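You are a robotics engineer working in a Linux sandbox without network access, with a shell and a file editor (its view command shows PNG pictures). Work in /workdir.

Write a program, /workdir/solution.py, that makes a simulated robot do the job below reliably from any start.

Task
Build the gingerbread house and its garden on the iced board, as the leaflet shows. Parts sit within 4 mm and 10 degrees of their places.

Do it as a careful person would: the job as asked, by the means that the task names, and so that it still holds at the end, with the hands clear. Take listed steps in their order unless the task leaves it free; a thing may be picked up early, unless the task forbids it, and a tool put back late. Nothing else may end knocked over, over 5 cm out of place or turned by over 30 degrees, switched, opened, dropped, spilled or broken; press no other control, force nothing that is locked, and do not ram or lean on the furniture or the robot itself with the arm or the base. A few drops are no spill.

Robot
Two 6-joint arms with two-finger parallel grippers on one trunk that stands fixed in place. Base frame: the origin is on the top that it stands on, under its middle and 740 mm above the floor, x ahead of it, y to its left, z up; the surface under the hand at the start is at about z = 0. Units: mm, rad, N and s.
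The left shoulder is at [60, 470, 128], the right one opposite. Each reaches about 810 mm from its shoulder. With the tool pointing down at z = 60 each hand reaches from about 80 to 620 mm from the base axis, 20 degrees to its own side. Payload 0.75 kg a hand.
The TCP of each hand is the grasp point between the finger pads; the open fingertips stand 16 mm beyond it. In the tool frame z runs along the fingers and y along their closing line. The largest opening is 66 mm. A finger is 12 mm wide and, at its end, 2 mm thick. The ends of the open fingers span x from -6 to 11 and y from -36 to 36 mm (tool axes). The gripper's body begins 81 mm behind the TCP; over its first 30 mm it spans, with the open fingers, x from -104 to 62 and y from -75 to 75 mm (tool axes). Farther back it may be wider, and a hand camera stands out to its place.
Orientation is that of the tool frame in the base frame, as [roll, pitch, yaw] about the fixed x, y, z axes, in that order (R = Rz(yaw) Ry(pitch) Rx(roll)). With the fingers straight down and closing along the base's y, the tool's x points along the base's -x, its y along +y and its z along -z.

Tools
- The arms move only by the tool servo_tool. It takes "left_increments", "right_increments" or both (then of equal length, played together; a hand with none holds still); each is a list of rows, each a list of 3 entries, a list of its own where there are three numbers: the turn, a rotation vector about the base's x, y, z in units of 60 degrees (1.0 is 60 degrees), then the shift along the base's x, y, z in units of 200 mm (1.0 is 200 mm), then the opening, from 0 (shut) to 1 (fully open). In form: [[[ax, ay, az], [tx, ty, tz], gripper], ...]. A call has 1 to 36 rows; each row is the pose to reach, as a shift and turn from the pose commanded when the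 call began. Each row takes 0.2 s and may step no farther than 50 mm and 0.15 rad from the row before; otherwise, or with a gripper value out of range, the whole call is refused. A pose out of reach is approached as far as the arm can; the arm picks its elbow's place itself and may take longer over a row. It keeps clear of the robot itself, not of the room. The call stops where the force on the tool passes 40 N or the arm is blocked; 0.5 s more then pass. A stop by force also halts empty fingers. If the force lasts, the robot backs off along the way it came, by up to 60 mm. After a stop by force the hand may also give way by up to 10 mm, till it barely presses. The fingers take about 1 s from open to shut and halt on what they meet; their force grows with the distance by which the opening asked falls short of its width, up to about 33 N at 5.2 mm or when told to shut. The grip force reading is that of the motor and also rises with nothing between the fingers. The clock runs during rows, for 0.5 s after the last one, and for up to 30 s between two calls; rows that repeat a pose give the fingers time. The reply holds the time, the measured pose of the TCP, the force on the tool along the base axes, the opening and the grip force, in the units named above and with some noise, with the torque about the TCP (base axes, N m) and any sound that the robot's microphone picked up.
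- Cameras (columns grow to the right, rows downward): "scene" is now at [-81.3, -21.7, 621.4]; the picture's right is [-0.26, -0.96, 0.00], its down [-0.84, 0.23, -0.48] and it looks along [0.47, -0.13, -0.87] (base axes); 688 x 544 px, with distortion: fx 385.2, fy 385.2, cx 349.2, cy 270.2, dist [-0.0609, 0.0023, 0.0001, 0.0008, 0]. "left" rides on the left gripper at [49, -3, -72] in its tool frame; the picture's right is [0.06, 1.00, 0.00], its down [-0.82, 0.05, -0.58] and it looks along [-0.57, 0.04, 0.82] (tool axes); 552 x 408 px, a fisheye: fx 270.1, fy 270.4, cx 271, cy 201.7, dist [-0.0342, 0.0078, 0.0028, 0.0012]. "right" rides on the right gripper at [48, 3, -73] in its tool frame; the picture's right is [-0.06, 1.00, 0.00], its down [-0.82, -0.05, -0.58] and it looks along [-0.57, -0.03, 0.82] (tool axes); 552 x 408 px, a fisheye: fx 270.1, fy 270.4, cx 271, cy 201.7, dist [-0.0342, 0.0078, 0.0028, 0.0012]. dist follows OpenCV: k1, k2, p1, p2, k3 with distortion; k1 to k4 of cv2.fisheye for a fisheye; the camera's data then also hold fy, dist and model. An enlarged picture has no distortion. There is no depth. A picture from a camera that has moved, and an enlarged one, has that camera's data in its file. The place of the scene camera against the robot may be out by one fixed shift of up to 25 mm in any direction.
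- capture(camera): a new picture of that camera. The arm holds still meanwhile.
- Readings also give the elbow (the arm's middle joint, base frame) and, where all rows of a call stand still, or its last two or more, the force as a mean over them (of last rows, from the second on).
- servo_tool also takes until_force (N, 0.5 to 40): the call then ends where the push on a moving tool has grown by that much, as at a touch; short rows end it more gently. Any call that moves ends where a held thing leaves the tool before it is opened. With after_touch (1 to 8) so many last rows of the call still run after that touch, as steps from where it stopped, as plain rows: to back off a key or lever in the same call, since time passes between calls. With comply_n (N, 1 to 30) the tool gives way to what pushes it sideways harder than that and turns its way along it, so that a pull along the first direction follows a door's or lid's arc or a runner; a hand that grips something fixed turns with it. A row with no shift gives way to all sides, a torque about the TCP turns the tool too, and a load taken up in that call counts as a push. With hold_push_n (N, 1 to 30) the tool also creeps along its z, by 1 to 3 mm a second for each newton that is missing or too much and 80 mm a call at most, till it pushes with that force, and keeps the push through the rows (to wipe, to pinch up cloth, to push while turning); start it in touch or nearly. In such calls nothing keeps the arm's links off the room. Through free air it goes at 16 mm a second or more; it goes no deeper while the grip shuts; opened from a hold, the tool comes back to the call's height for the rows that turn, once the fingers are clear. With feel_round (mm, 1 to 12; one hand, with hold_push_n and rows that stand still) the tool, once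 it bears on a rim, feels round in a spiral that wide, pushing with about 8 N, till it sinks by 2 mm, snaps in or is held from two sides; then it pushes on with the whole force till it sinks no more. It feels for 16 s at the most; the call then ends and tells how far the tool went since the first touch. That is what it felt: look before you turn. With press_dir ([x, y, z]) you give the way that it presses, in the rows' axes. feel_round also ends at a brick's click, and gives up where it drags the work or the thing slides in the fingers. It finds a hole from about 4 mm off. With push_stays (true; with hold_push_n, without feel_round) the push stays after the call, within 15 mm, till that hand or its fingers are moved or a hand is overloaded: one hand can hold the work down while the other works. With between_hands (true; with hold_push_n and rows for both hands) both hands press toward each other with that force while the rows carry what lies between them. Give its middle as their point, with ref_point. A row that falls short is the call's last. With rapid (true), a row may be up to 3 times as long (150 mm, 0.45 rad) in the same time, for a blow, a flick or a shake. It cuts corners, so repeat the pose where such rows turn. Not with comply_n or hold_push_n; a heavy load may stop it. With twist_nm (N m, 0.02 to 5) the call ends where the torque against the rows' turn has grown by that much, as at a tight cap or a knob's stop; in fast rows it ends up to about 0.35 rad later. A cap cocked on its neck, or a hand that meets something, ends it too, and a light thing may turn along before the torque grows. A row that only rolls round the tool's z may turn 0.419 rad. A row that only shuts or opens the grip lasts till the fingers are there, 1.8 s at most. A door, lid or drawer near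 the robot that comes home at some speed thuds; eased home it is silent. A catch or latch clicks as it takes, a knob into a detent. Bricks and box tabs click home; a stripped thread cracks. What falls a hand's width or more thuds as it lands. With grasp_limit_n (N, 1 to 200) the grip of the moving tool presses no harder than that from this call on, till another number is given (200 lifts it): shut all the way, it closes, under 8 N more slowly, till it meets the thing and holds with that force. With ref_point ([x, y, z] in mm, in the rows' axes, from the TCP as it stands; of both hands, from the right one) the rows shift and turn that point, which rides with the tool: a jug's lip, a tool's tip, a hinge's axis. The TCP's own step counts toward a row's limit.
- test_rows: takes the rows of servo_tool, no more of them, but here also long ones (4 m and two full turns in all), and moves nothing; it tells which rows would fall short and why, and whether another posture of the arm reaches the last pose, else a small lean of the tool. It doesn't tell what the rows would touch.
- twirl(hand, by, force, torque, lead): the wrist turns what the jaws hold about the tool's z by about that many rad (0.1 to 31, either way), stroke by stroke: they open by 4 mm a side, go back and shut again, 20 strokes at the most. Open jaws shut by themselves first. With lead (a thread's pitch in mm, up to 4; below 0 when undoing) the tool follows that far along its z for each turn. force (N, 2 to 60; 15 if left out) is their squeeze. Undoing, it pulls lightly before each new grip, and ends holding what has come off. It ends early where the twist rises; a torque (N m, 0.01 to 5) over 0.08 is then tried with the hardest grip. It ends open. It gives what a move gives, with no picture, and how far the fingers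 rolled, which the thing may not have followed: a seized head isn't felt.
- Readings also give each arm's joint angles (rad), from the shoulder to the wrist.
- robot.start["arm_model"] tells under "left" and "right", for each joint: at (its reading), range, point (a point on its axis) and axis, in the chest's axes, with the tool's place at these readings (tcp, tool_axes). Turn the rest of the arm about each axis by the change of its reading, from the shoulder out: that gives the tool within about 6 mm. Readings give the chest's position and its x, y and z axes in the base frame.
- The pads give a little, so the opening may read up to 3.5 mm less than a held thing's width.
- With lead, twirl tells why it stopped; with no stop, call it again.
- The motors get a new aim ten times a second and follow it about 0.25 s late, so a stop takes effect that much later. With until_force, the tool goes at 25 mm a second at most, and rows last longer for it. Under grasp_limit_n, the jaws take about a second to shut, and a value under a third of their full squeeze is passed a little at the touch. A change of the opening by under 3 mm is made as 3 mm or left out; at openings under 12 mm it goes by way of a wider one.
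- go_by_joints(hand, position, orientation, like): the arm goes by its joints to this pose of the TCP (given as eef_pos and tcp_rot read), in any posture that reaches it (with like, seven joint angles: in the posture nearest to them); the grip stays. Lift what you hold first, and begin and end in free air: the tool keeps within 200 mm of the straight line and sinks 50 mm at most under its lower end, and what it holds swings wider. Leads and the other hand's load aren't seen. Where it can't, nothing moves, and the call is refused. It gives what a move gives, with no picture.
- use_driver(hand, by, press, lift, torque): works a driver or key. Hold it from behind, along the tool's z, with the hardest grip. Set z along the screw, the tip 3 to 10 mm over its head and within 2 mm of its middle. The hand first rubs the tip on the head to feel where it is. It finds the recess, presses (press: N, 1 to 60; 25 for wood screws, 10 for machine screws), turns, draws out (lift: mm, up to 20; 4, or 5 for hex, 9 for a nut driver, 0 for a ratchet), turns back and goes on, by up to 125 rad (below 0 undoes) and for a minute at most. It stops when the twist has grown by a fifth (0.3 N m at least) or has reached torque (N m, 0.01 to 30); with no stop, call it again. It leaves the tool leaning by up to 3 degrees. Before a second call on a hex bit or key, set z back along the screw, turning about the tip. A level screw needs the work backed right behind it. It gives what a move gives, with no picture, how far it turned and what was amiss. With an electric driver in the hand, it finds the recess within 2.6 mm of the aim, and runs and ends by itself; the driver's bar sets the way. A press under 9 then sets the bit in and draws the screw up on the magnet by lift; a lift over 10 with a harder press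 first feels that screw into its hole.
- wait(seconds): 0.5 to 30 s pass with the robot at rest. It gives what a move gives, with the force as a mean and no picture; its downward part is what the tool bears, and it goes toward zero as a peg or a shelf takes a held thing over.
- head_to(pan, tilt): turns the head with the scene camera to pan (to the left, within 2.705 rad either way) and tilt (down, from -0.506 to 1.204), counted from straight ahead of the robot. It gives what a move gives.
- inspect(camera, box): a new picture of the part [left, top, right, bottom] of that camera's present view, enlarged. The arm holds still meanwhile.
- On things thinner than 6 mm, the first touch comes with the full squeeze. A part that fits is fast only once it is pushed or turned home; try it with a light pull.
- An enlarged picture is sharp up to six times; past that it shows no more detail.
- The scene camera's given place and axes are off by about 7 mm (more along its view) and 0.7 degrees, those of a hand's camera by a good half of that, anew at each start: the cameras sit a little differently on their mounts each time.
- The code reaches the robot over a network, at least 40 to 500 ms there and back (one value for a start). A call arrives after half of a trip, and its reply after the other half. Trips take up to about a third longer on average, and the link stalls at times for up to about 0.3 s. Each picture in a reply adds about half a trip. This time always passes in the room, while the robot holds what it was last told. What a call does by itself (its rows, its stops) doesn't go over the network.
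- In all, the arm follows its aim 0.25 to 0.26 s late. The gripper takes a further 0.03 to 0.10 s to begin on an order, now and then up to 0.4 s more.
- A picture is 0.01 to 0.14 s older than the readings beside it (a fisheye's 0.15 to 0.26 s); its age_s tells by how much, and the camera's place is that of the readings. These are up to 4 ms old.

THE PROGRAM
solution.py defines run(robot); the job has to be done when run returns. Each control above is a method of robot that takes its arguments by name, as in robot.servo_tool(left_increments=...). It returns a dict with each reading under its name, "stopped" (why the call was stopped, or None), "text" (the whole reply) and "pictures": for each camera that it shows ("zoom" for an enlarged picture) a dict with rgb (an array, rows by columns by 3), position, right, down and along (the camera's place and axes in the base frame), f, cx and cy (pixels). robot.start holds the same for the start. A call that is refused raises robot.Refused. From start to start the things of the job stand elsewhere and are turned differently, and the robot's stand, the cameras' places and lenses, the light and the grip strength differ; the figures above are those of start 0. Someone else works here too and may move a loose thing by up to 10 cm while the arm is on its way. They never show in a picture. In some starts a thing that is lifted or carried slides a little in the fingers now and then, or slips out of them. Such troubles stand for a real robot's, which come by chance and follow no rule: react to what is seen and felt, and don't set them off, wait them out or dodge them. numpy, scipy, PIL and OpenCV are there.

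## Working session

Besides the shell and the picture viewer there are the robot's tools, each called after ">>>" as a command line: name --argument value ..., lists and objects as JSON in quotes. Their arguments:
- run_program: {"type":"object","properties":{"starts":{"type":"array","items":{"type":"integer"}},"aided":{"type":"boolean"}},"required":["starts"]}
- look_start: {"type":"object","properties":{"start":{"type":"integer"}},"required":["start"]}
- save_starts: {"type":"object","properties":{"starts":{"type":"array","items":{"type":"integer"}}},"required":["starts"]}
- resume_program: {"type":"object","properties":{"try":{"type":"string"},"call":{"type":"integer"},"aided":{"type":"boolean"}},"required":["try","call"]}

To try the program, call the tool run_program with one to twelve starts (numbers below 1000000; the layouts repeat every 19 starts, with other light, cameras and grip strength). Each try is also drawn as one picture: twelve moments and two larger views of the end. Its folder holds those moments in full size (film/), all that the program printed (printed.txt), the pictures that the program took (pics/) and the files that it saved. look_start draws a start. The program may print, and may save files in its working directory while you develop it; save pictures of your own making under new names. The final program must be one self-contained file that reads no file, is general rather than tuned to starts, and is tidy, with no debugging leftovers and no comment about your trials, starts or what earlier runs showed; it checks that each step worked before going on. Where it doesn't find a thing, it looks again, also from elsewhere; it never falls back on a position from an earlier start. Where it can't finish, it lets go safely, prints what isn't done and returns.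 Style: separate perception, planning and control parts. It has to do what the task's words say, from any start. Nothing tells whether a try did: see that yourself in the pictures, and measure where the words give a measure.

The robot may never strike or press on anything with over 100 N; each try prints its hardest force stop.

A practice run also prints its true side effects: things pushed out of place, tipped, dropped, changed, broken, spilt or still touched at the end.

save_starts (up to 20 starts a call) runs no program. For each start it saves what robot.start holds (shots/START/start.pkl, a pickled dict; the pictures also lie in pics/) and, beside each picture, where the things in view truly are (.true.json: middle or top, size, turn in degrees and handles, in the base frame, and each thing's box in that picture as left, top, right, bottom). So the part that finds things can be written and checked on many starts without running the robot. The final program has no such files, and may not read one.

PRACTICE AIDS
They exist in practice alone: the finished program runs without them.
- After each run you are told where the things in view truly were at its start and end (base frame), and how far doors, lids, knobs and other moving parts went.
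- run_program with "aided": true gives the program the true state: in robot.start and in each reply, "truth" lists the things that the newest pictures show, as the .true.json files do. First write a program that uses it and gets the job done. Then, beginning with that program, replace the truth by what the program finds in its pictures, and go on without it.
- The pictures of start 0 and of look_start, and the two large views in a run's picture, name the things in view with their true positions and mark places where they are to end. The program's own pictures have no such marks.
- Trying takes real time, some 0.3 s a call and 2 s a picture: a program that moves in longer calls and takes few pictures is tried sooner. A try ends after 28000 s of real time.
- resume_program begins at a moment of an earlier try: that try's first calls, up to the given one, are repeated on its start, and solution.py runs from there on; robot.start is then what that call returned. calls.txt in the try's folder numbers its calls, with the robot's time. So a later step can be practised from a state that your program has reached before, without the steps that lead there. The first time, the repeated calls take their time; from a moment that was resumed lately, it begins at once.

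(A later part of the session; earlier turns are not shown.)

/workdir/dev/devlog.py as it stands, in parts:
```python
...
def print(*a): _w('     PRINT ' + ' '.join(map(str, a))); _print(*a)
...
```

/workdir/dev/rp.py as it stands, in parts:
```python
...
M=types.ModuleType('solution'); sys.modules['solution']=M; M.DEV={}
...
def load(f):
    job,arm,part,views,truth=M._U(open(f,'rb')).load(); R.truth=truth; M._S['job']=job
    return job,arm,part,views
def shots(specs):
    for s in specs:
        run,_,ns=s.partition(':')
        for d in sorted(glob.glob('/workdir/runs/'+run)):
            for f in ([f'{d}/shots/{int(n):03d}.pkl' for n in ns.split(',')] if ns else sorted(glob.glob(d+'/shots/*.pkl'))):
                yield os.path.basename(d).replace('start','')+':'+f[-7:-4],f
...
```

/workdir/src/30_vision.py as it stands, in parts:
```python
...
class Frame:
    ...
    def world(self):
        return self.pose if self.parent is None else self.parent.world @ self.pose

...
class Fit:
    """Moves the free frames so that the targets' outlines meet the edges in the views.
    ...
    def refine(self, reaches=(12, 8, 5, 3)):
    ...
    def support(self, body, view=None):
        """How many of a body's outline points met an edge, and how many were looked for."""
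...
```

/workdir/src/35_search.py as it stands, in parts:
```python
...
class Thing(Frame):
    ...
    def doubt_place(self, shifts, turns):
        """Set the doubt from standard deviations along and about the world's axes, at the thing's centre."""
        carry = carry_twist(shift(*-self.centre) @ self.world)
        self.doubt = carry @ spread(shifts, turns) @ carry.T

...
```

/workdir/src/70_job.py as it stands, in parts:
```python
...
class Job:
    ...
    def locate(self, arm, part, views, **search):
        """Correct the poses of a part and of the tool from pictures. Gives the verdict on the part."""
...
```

View /workdir/v/a.png

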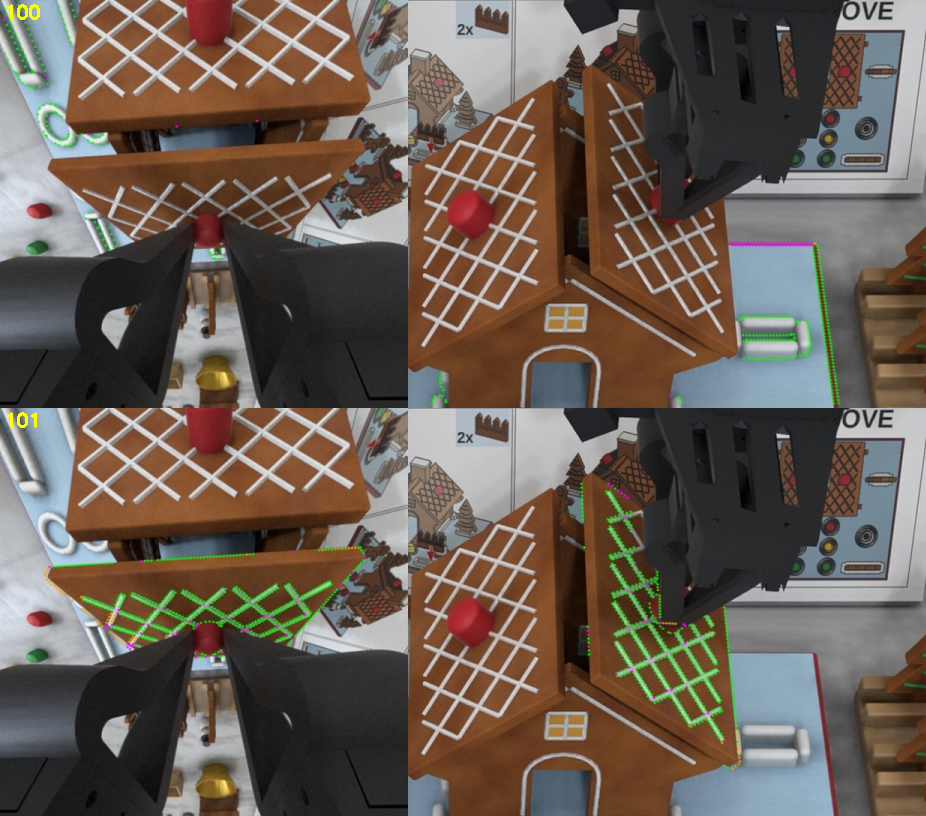

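```bash
cd /workdir; cat src/30_vision.py; cat dev/rp.py
```

```text
# ======================================================================================================================
# Perception: fitting the shapes to the edges in pictures
# ======================================================================================================================

# The look of each colour: log(red / green), log(blue / green) and darkness. Glossy sweets pale towards their rims.
LOOKS = np.array([[0, 0, 0], [-0.16, 0.10, 0], [0.50, -0.56, 0], [0.20, -0.33, 0], [1.12, 0.09, 0],
                  [0.17, -1.44, 0], [-0.78, -0.55, 0], [0, 0.03, 0.6], [0.75, 0.13, 0], [0, 0, 0]], np.float32)
LOOK_SLACK = np.array([0.2, 0.13, 0.27, 0.2, 0.45, 0.5, 0.42, 0.25, 0.42, 0.2], np.float32)
PALEST = np.array([1, 1, 1, 1, 0.35, 0.3, 0.4, 1, 1, 1], np.float32)


class Frame:
    """A pose relative to a parent frame, with the covariance of its error and the shape that rides on it."""

    def __init__(self, pose, doubt=None, shape=None, parent=None):
        self.pose, self.doubt, self.shape, self.parent = pose, doubt, shape, parent

    @property
    def world(self):
        return self.pose if self.parent is None else self.parent.world @ self.pose

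    def rides_on(self, frame):
        return self is frame or (self.parent is not None and self.parent.rides_on(frame))

    def move(self, motion):
        """Apply a motion that is given in the world's axes."""
        self.pose = self.pose @ inverse(self.world) @ motion @ self.world

    def attach(self, parent):
        self.pose, self.parent = self.world if parent is None else inverse(parent.world) @ self.world, parent


def chroma(rgb):
    logs = np.log(rgb.astype(np.float32) + 6)
    return logs[..., ::2] - logs[..., 1:2]


def colour_cast(rgb):
    """The chroma of the pale, nearly grey things that fill most of a wide picture."""
    tints = chroma(rgb)
    return np.median(tints[(rgb.max(2) > 90) & (np.abs(tints).max(2) < 0.3)], axis=0)


class View:
    """An undistorted picture and the frame of the camera that took it. The camera doesn't see its own mount."""

    def __init__(self, picture, camera, cast, mount=None):
        self.camera, self.mount = camera, mount
        self.f, self.middle = picture["f"], np.array([picture["cx"], picture["cy"]])
        self.rgb = picture["rgb"].astype(np.float32)
        self.size = np.array(self.rgb.shape[1::-1])
        smooth = cv2.GaussianBlur(self.rgb, (0, 0), 0.7)
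        tints, value = chroma(smooth) - cast, smooth.max(2)
        pale = np.clip(1.8 - np.linalg.norm(tints, axis=2) / 0.25, 0, 1)
        dark = np.clip((0.52 - value / max(np.percentile(value, 92), 130)) / 0.2, 0, 1) * pale
        self.looks = np.dstack([tints, dark * LOOKS[BLACK, 2], np.log(value + 6)]).astype(np.float32)

    def project(self, points):
        """The pixels and depths of points of the world."""
        local = apply(inverse(self.camera.world), points)
        return self.middle + self.f * local[..., :2] / np.maximum(local[..., 2:], 1), local[..., 2]

    def rays(self, pixels):
        flat = (np.asarray(pixels, float) - self.middle) / self.f
        return unit(np.concatenate([flat, np.ones_like(flat[..., :1])], -1)) @ self.camera.world[:3, :3].T

    def on_level(self, pixels, height):
        eye, rays = self.camera.world[:3, 3], self.rays(pixels)
        return eye + rays * (height - eye[2]) / np.minimum(rays[..., 2:], -1e-3)

    def holds(self, pixels, margin=4):
        return ((pixels > margin) & (pixels < self.size - 1 - margin)).all(-1)

    def is_dark(self, pixels):
        columns, rows = np.clip(pixels.round(), 0, self.size - 1).astype(int).T
        return self.looks[rows, columns, 2] > 0.4 * LOOKS[BLACK, 2]

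    def likeness(self, colour):
        return likeness(self.looks, colour)


def saturation(looks, colours):
    """The share of the colours' full looks that comes nearest to the looks, as far as the colours can pale."""
    full = LOOKS[colours]
    return np.clip((looks[..., :3] * full).sum(-1) / ((full ** 2).sum(-1) + 1e-6), PALEST[colours], 1)[..., None]


def likeness(looks, colours):
    share = saturation(looks, colours)
    misses = (looks[..., :3] - share * LOOKS[colours]) / (0.2 + 0.8 * share)
    return np.exp(-((misses ** 2).sum(-1) / LOOK_SLACK[colours] ** 2) ** 2 / 2)


def pick_up(image, pixels):
    """The image's values at pixels given as rows by columns by 2."""
    return cv2.remap(image, pixels.astype(np.float32), None, cv2.INTER_LINEAR, borderMode=cv2.BORDER_REPLICATE)


Outline = namedtuple("Outline", "view body edges shares points normals inside outside")


def first_hits(view, pixels, bodies):
    """The depth and colour of what the model shows at these pixels."""
    eye, rays = view.camera.world[:3, 3], view.rays(pixels)
    depths, colours = np.full(len(rays), np.inf), np.full(len(rays), MARBLE)
    for body in bodies:
        back = inverse(body.world)
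        own_eye, own_rays = apply(back, eye), rays @ back[:3, :3].T
        offset = body.shape.centre - own_eye
        near = np.flatnonzero(offset @ offset - np.maximum(own_rays @ offset, 0) ** 2 < body.shape.radius ** 2)
        if len(near) and body is not view.mount:
            depth, colour = body.shape.cast(own_eye, own_rays[near])
            closer = depth < depths[near]
            depths[near[closer]], colours[near[closer]] = depth[closer], colour[closer]
    return depths, colours


def silhouette(view, body, spacing):
    """Evenly spaced points on the silhouettes of a body's solids, with their outward normals in the picture."""
    shape, pose, camera = body.shape, body.world, view.camera.world
    eye = apply(inverse(pose), camera[:3, 3])
    facing = shape.edge_faces @ np.r_[eye, 1]
    edges = np.flatnonzero(facing[:, 0] * facing[:, 1] < 0)
    ends = np.stack([shape.along_edges(edges, shape.edge_span[edges, k]) for k in (0, 1)], 1)
    pixels, depths = view.project(apply(pose, ends))
    lengths = np.linalg.norm(pixels[:, 0] - pixels[:, 1], axis=1) * ((depths > 15).all(1) & view.holds(pixels).any(1))
    totals = np.cumsum(lengths)
    marks = np.arange(spacing / 2, lengths.sum(), spacing)
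    chosen = np.minimum(np.searchsorted(totals, marks), len(edges) - 1)
    edges, ends, part = edges[chosen], ends[chosen], (totals[chosen] - marks) / lengths[chosen]
    shares = shape.edge_span[edges, 0] * part + shape.edge_span[edges, 1] * (1 - part)
    planes = np.cross(ends[:, 0] - eye, ends[:, 1] - eye)
    planes *= np.sign(((eye - shape.centres[shape.edge_solid[edges]]) * planes).sum(1))[:, None]
    normals = unit(planes @ (camera[:3, :3].T @ pose[:3, :3])[:2].T)
    return Outline(view, body, edges, shares, shape.along_edges(edges, shares), normals,
                   shape.colours[shape.edge_solid[edges]], np.full(len(edges), MARBLE))


def narrow(outline, chosen):
    return Outline(outline.view, outline.body, *(values[chosen] for values in outline[2:]))


def outlines(view, targets, bodies, most=260):
    """For each target, the points of its outline that should show as a change of colour in the view."""
    found = []
    for body in targets:
        outline = silhouette(view, body, 4.0)
        if len(outline.edges) > 4 * most:
            outline = silhouette(view, body, len(outline.edges) / most)
        points = apply(body.world, outline.points)
        pixels = view.project(points)[0]
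        ranges = np.linalg.norm(points - view.camera.world[:3, 3], axis=1)
        probes = pixels + np.array([-1.0, 1.0, 2.5, -2.5])[:, None, None] * outline.normals
        depths, colours = (values.reshape(4, -1) for values in first_hits(view, probes.reshape(-1, 2), bodies))
        covered = view.is_dark(pixels - 4 * outline.normals) & view.is_dark(pixels + 4 * outline.normals)
        slack = 2 + 12 * ranges / view.f
        shows = (view.holds(pixels) & (colours[0] == outline.inside) & (colours[1] != outline.inside)
                 & (colours[1] == colours[2]) & (colours[0] == colours[3]) & (depths[1] > ranges - slack)
                 & (colours[1] != BLACK) & ~covered)
        found.append(narrow(outline._replace(outside=colours[1]), shows))
    return found


def edge_scores(outline, inner, outer):
    """How well the looks on the two sides of candidate places match the outline's colours, from 0 to 1."""
    inside, outside = outline.inside[:, None], outline.outside[:, None]
    contrast = saturation(inner, inside) * LOOKS[inside] - LOOKS[outside]
    change = inner - outer
    step = np.where(contrast.any(-1), (change[..., :3] * contrast).sum(-1) / ((contrast ** 2).sum(-1) + 1e-9),
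                    change[..., 3] / 0.3).clip(0, 1.2)
    return step * likeness(inner, inside) * np.maximum(likeness(outer, outside), 0.6)


def find_edges(outline, reach):
    """Search along each normal. Gives the pixels of the edges and how sure each is."""
    view, count = outline.view, len(outline.edges)
    pixels = view.project(apply(outline.body.world, outline.points))[0]
    steps, lines = np.arange(-reach, reach + 1), np.arange(-reach - 5, reach + 6)[:, None] * outline.normals[:, None]
    looks = pick_up(view.looks, pixels[:, None] + lines)
    near, far = (looks[:, 3:-7], looks[:, 7:-3]), (looks[:, :-10], looks[:, 10:])
    sharpness = np.linalg.norm(near[0] - near[1], axis=2) / (np.linalg.norm(far[0] - far[1], axis=2) + 0.01)
    scores = np.maximum(edge_scores(outline, *near), 0.8 * edge_scores(outline, *far) * sharpness.clip(0, 1))
    best = (scores * (1 - 0.35 * (steps / reach) ** 2)).argmax(1)
    sureness, offsets = scores[np.arange(count), best], steps[best].astype(float)
    faint = np.isin(outline.inside, (WHITE, BLUE)) & np.isin(outline.outside, (WHITE, BLUE))
    for _ in range(2):
        across = offsets[:, None] + np.linspace(-2, 2, 9)
        rgb = pick_up(view.rgb, pixels[:, None] + across[..., None] * outline.normals[:, None])
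        rgb[faint] *= 100 / (rgb[faint].mean(-1, keepdims=True) + 1)
        change = rgb[:, :1] - rgb[:, -1:]
        share = np.clip(((rgb - rgb[:, -1:]) * change).sum(-1) / ((change ** 2).sum(-1) + 1), 0, 1)
        offsets += (share.sum(1) - 0.5) / 2 - 2
    found = pixels + offsets[:, None] * outline.normals
    return found, np.where((sureness > 0.25) & view.holds(found), np.minimum(sureness / 0.6, 1), 0)


def magnification(outline):
    """The pixels per mm at an outline's points."""
    return outline.view.f / outline.view.project(apply(outline.body.world, outline.points))[1]


def misfit(outline, found, free):
    """The distances in pixels from the outline to the found edges, and their slopes by the free frames' twists."""
    view = outline.view
    points = apply(outline.body.world, outline.points)
    pixels, depths = view.project(points)
    pull = np.c_[view.f * outline.normals, -((pixels - view.middle) * outline.normals).sum(1)] / depths[:, None]
    pull = pull @ view.camera.world[:3, :3].T
    slopes = np.zeros((len(points), 6 * len(free)))
    for index, frame in enumerate(free):
        sign = outline.body.rides_on(frame) - view.camera.rides_on(frame)
        if sign:
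            pose = frame.world
            slopes[:, 6 * index:6 * index + 6] = sign * np.c_[pull @ pose[:3, :3],
                                                              np.cross(points - pose[:3, 3], pull) @ pose[:3, :3]]
    return ((found - pixels) * outline.normals).sum(1), slopes


class Fit:
    """Moves the free frames so that the targets' outlines meet the edges in the views.

    sights pairs each view with its targets, and bodies lists all that can hide them or lie behind them.
    The frames' poses and doubts at the outset are the prior. Each outline may seem a little swollen or shrunk.
    """

    EDGE_NOISE = 1.5

    def __init__(self, free, sights, bodies):
        self.free, self.sights, self.bodies = free, sights, bodies
        self.priors = [(frame.pose, frame.doubt) for frame in free]
        self.weight, self.matches, self.swellings = None, [], {}

    def outlines(self):
        found = [outline for view, targets in self.sights for outline in outlines(view, targets, self.bodies)]
        return [outline for outline in found if len(outline.edges)]

    def departure(self):
        return np.concatenate([between(pose, frame.pose) for frame, (pose, _) in zip(self.free, self.priors)])

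    def step(self, scale):
        self.weight = np.linalg.inv(block_diag(*(frame.doubt for frame in self.free)))
        pull, means = -self.weight @ self.departure(), {}
        for outline, found, sureness in self.matches:
            errors, slopes = misfit(outline, found, self.free)
            weights = sureness / (1 + ((errors - self.swellings.get(outline[:2], 0)) / scale) ** 2) ** 2
            weights /= max(self.EDGE_NOISE, scale) ** 2
            shares = weights / (weights.sum() + max(0.8, 0.3 * magnification(outline).mean()) ** -2)
            means[outline[:2]] = shares @ errors, shares @ slopes
            weighted = (slopes - shares @ slopes) * weights[:, None]
            self.weight += weighted.T @ slopes
            pull += weighted.T @ errors
        twists = np.linalg.solve(self.weight, pull)
        self.swellings = {key: error - slopes @ twists for key, (error, slopes) in means.items()}
        for frame, twist in zip(self.free, twists.reshape(-1, 6)):
            frame.pose = frame.pose @ from_twist(twist)

    def scan(self, pivot, spans):
        """Move the first free frame to the best match on a grid of twists of the pivot, within three given spans."""
        frame, axes = self.free[0], np.flatnonzero(spans)
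        shares = np.stack(np.meshgrid(*(np.linspace(-1, 1, count) for count in (19, 19, 11)), indexing="ij"), -1)
        twists = shares @ (np.eye(6) * spans * np.repeat([1, DEG], 3))[axes]
        turns = Rotation.from_rotvec(twists[..., 3:].reshape(-1, 3)).as_matrix().reshape(*shares.shape, 3)
        totals = np.zeros(shares.shape[:3])
        for outline in self.outlines():
            stride = len(outline.edges) // 130 + 1
            outline, view = narrow(outline, slice(None, None, stride)), outline.view
            points = apply(inverse(pivot) @ outline.body.world, outline.points) @ turns.swapaxes(-1, -2)
            pixels = view.project(apply(pivot, points + twists[..., None, :3]))[0]
            gap = max(np.abs((np.diff(pixels, axis=axis) * outline.normals).sum(-1)).mean() for axis in range(3))
            pixels, across = pixels.reshape(totals.size, -1, 2).swapaxes(0, 1), max(gap, 2) * outline.normals[:, None]
            scores = edge_scores(outline, pick_up(view.looks, pixels - across), pick_up(view.looks, pixels + across))
            totals += stride * scores.sum(0).reshape(totals.shape)
        best = twists.reshape(-1, 6)[(totals * (1 - 0.05 * (shares ** 2).sum(-1))).argmax()]
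        motion = pivot @ from_twist(best) @ inverse(pivot)
        frame.move(inverse(motion) if self.sights[0][0].camera.rides_on(frame) else motion)
        carry = carry_twist(inverse(pivot) @ frame.world)
        frame.doubt = frame.doubt + carry @ spread(spans[:3], spans[3:]) @ carry.T / 4
        return self

    def seek(self, pivot, spans, leans=(0,), shifts=((0, 0, 0),), margin=14):
        """Fit from where the frames are, and from scans that begin at these turns about the pivot's y and shifts.

        The result of a scan has to be better than the first by a margin of outline points.
        """
        results, frame = [], self.free[0]
        for start in (None, *(shift(*offset) @ turn(y=lean * DEG) for offset in shifts for lean in leans)):
            self.undo()
            if start is not None:
                frame.move(pivot @ start @ inverse(pivot))
                self.scan(pivot, spans)
            self.refine()
            met, sought = np.sum([self.support(target, view) for view, targets in self.sights for target in targets], 0)
            score = 2 * met - sought - (start is not None) * (margin + 0.05 * met)
            results.append((score, [frame.pose for frame in self.free], self.weight, self.matches, self.swellings))
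        LOG("    seek", [round(result[0]) for result in results])
        _, poses, self.weight, self.matches, self.swellings = max(results, key=lambda result: result[0])
        for frame, pose in zip(self.free, poses):
            frame.pose = pose
        return self

    def refine(self, reaches=(12, 8, 5, 3)):
        for reach in reaches:
            found = self.outlines()
            for _ in range(2):
                self.matches = [(outline, *find_edges(outline, reach)) for outline in found]
                for scale in (reach, reach / 2):
                    self.step(scale)
        return self

    def support(self, body, view=None):
        """How many of a body's outline points met an edge, and how many were looked for."""
        met = sought = 0
        for outline, found, sureness in self.matches:
            if outline.body is body and view in (None, outline.view):
                slack = np.maximum(1.5, 0.5 * magnification(outline))
                errors = misfit(outline, found, [])[0] - np.clip(self.swellings.get(outline[:2], 0), -slack, slack)
                met += int(((np.abs(errors) < slack) & (sureness > 0)).sum())
                sought += len(found)
        return met, sought

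    def accept(self):
        covariance = np.linalg.inv(self.weight)
        for index, frame in enumerate(self.free):
            frame.doubt = covariance[6 * index:6 * index + 6, 6 * index:6 * index + 6]

    def undo(self):
        self.swellings = {}
        for frame, (pose, doubt) in zip(self.free, self.priors):
            frame.pose, frame.doubt = pose, doubt
"""replay locate on saved shots: python dev/rp.py mode run[:n,n] ..."""
import sys, glob, os, types, pickle
src=''.join(open(f).read() for f in sorted(glob.glob('/workdir/src/[0-9]*.py')))+open('/workdir/dev/devlog.py').read()
M=types.ModuleType('solution'); sys.modules['solution']=M; M.DEV={}
exec(compile(src,'solution','exec'),M.__dict__); globals().update({k:v for k,v in M.__dict__.items() if not k.startswith('__') and k!='print'})
last={}
def LOG(tag,*a,fit=None,**k):
    last[tag.strip()]=(a,fit)
M.LOG=LOG
class R: truth=[]
M._S['robot']=R
def load(f):
    job,arm,part,views,truth=M._U(open(f,'rb')).load(); R.truth=truth; M._S['job']=job
    return job,arm,part,views
def shots(specs):
    for s in specs:
        run,_,ns=s.partition(':')
        for d in sorted(glob.glob('/workdir/runs/'+run)):
            for f in ([f'{d}/shots/{int(n):03d}.pkl' for n in ns.split(',')] if ns else sorted(glob.glob(d+'/shots/*.pkl'))):
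                yield os.path.basename(d).replace('start','')+':'+f[-7:-4],f
def mont(ims,sc=0.75):
    ims=[cv2.resize(im,None,fx=sc,fy=sc,interpolation=cv2.INTER_AREA) for im in ims]; rows=[[]]
    for im in ims:
        if sum(i.shape[1] for i in rows[-1])+im.shape[1]>1560 and rows[-1]: rows.append([])
        rows[-1].append(im)
    rows=[np.hstack(r) for r in rows]; W=max(r.shape[1] for r in rows)
    cv2.imwrite('/workdir/v/a.png',np.vstack([np.pad(r,((0,0),(0,W-r.shape[1]),(0,0))) for r in rows]))
def pic(fit,name):
    im=np.hstack([M._draw(fit,v) for v,_ in fit.sights]); cv2.putText(im,name,(4,22),0,.8,(0,255,255),2); return im
U=np.repeat([1,DEG],3)
if __name__=='__main__':
    mode=sys.argv[1]; ims=[]; shares=[]
    for name,f in shots(sys.argv[2:]):
        job,arm,part,views=load(f); held=part.parent in [a.tool for a in job.arms]; p0=part.pose.copy()
        seen=job.locate(arm,part,views); fit=last['locate'][1]
        sup=[fit.support(part,v) for v in views]; dep=last['locate'][0][2]
        shares.append([m/max(s,1) if s>=20 else np.nan for m,s in sup]+[np.nan]*(2-len(sup)))
        odd=seen is not True or np.abs(dep[:3]).max()>2.2 or np.nanmin(shares[-1])<0.65
        if mode!='odd' or odd: print(name,part.name,'held' if held else 'rest',seen,dep,last.pop('seek',[['']])[0][0],' '.join('%d/%d'%s for s in sup),M._true(part))
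        if mode=='pic': ims.append(pic(fit,name))
    print('n',len(shares),'quantiles',np.nanpercentile(shares,[2,10,50],axis=0).T.round(2).tolist())
    if ims: mont(ims)
```

```bash
cd /workdir; cat > dev/depth.py <<'E'
import sys; sys.argv=sys.argv[:1]+sys.argv[1:]
from rp import *
import collections, multiprocessing as mp
def one(a):
    name,f=a
    try: job,arm,part,views=load(f)
    except ValueError: return
    if len(views)<2 or not isinstance(arm,M.Arm) or part.name not in ('roof','window gable','door gable','wall','chimney','tree'): return
    held=part.parent in [a.tool for a in job.arms]
    if held or part.parent is not job.scene.board: return
    if not job.locate(arm,part,views): return
    v=views[1]; c0=part.centre; part.doubt_place(15,1.0)
    fit=Fit([part],[(v,[part])],job.scene.bodies).refine((5,3,3))
    eye=v.camera.world[:3,3]; met=fit.support(part)
    if met[0]<120: return
    return name[:6],part.name,100*(np.linalg.norm(part.centre-eye)/np.linalg.norm(c0-eye)-1),met[0]
if __name__=='__main__':
    with mp.Pool(6) as p: Rs=[r for r in p.map(one,list(shots(sys.argv[1:])),8) if r]
    for k in (1,0):
        D=collections.defaultdict(list)
        for r in Rs: D[r[k]].append(r[2])
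        for n,v in D.items(): print(n,len(v),'%.2f +- %.2f'%(np.mean(v),np.std(v)),end=' | ')
        print()
    print([(r[0],round(r[2],2)) for r in Rs if r[1]=='roof'])
E
nproc; cd dev; time OMP_NUM_THREADS=1 python depth.py '027_*'
```

```text
2
window gable 12 0.14 +- 0.12 | door gable 12 0.14 +- 0.09 | roof 25 0.16 +- 0.07 | tree 24 1.67 +- 0.85 | wall 1 0.64 +- 0.00 | 
027_87 6 0.95 +- 1.21 | 027_88 7 0.45 +- 0.51 | 027_89 6 0.71 +- 0.81 | 027_90 6 0.58 +- 0.53 | 027_91 6 0.57 +- 1.09 | 027_92 6 0.51 +- 0.62 | 027_93 6 0.87 +- 0.94 | 027_94 6 0.78 +- 0.89 | 027_95 7 0.45 +- 0.40 | 027_96 6 0.75 +- 0.84 | 027_97 6 0.43 +- 0.76 | 027_98 6 0.85 +- 1.17 | 
[('027_87', np.float64(0.14)), ('027_87', np.float64(0.15)), ('027_88', np.float64(0.13)), ('027_88', np.float64(0.23)), ('027_88', np.float64(0.24)), ('027_89', np.float64(0.1)), ('027_89', np.float64(0.16)), ('027_90', np.float64(0.18)), ('027_90', np.float64(0.15)), ('027_91', np.float64(0.12)), ('027_91', np.float64(0.12)), ('027_92', np.float64(0.1)), ('027_92', np.float64(0.12)), ('027_93', np.float64(0.34)), ('027_93', np.float64(0.19)), ('027_94', np.float64(0.22)), ('027_94', np.float64(0.12)), ('027_95', np.float64(0.18)), ('027_95', np.float64(0.17)), ('027_96', np.float64(0.22)), ('027_96', np.float64(0.14)), ('027_97', np.float64(0.04)), ('027_97', np.float64(0.0)), ('027_98', np.float64(0.22)), ('027_98', np.float64(0.24))]
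real	0m45.447s
user	1m25.832s
sys	0m2.491s
```

```bash
cd /workdir; ls; wc -l src/*.py; cat build.sh
```

```text
build.sh
dev
lg.sh
mont.py
pics
runs
shots
show.py
solution.py
src
src_bak1
src_bak2
src_bak3
src_bak4
src_bak5
start0
v
   134 src/00_head.py
   224 src/10_shapes.py
   139 src/20_kinematics.py
   331 src/30_vision.py
   363 src/35_search.py
   386 src/40_planning.py
    38 src/55_eye.py
   206 src/60_control.py
   524 src/70_job.py
  2345 total
#!/bin/bash
# usage: build.sh final | build.sh "dict(...)" [extra.py]
cd /workdir
if [ "$1" = final ]; then cat src/[0-9]*.py | grep -v '^ *LOG(' > solution.py
else (cat src/[0-9]*.py dev/devlog.py $2; echo "DEV = ${1:-dict()}") > solution.py; fi
python -c "import solution"
```

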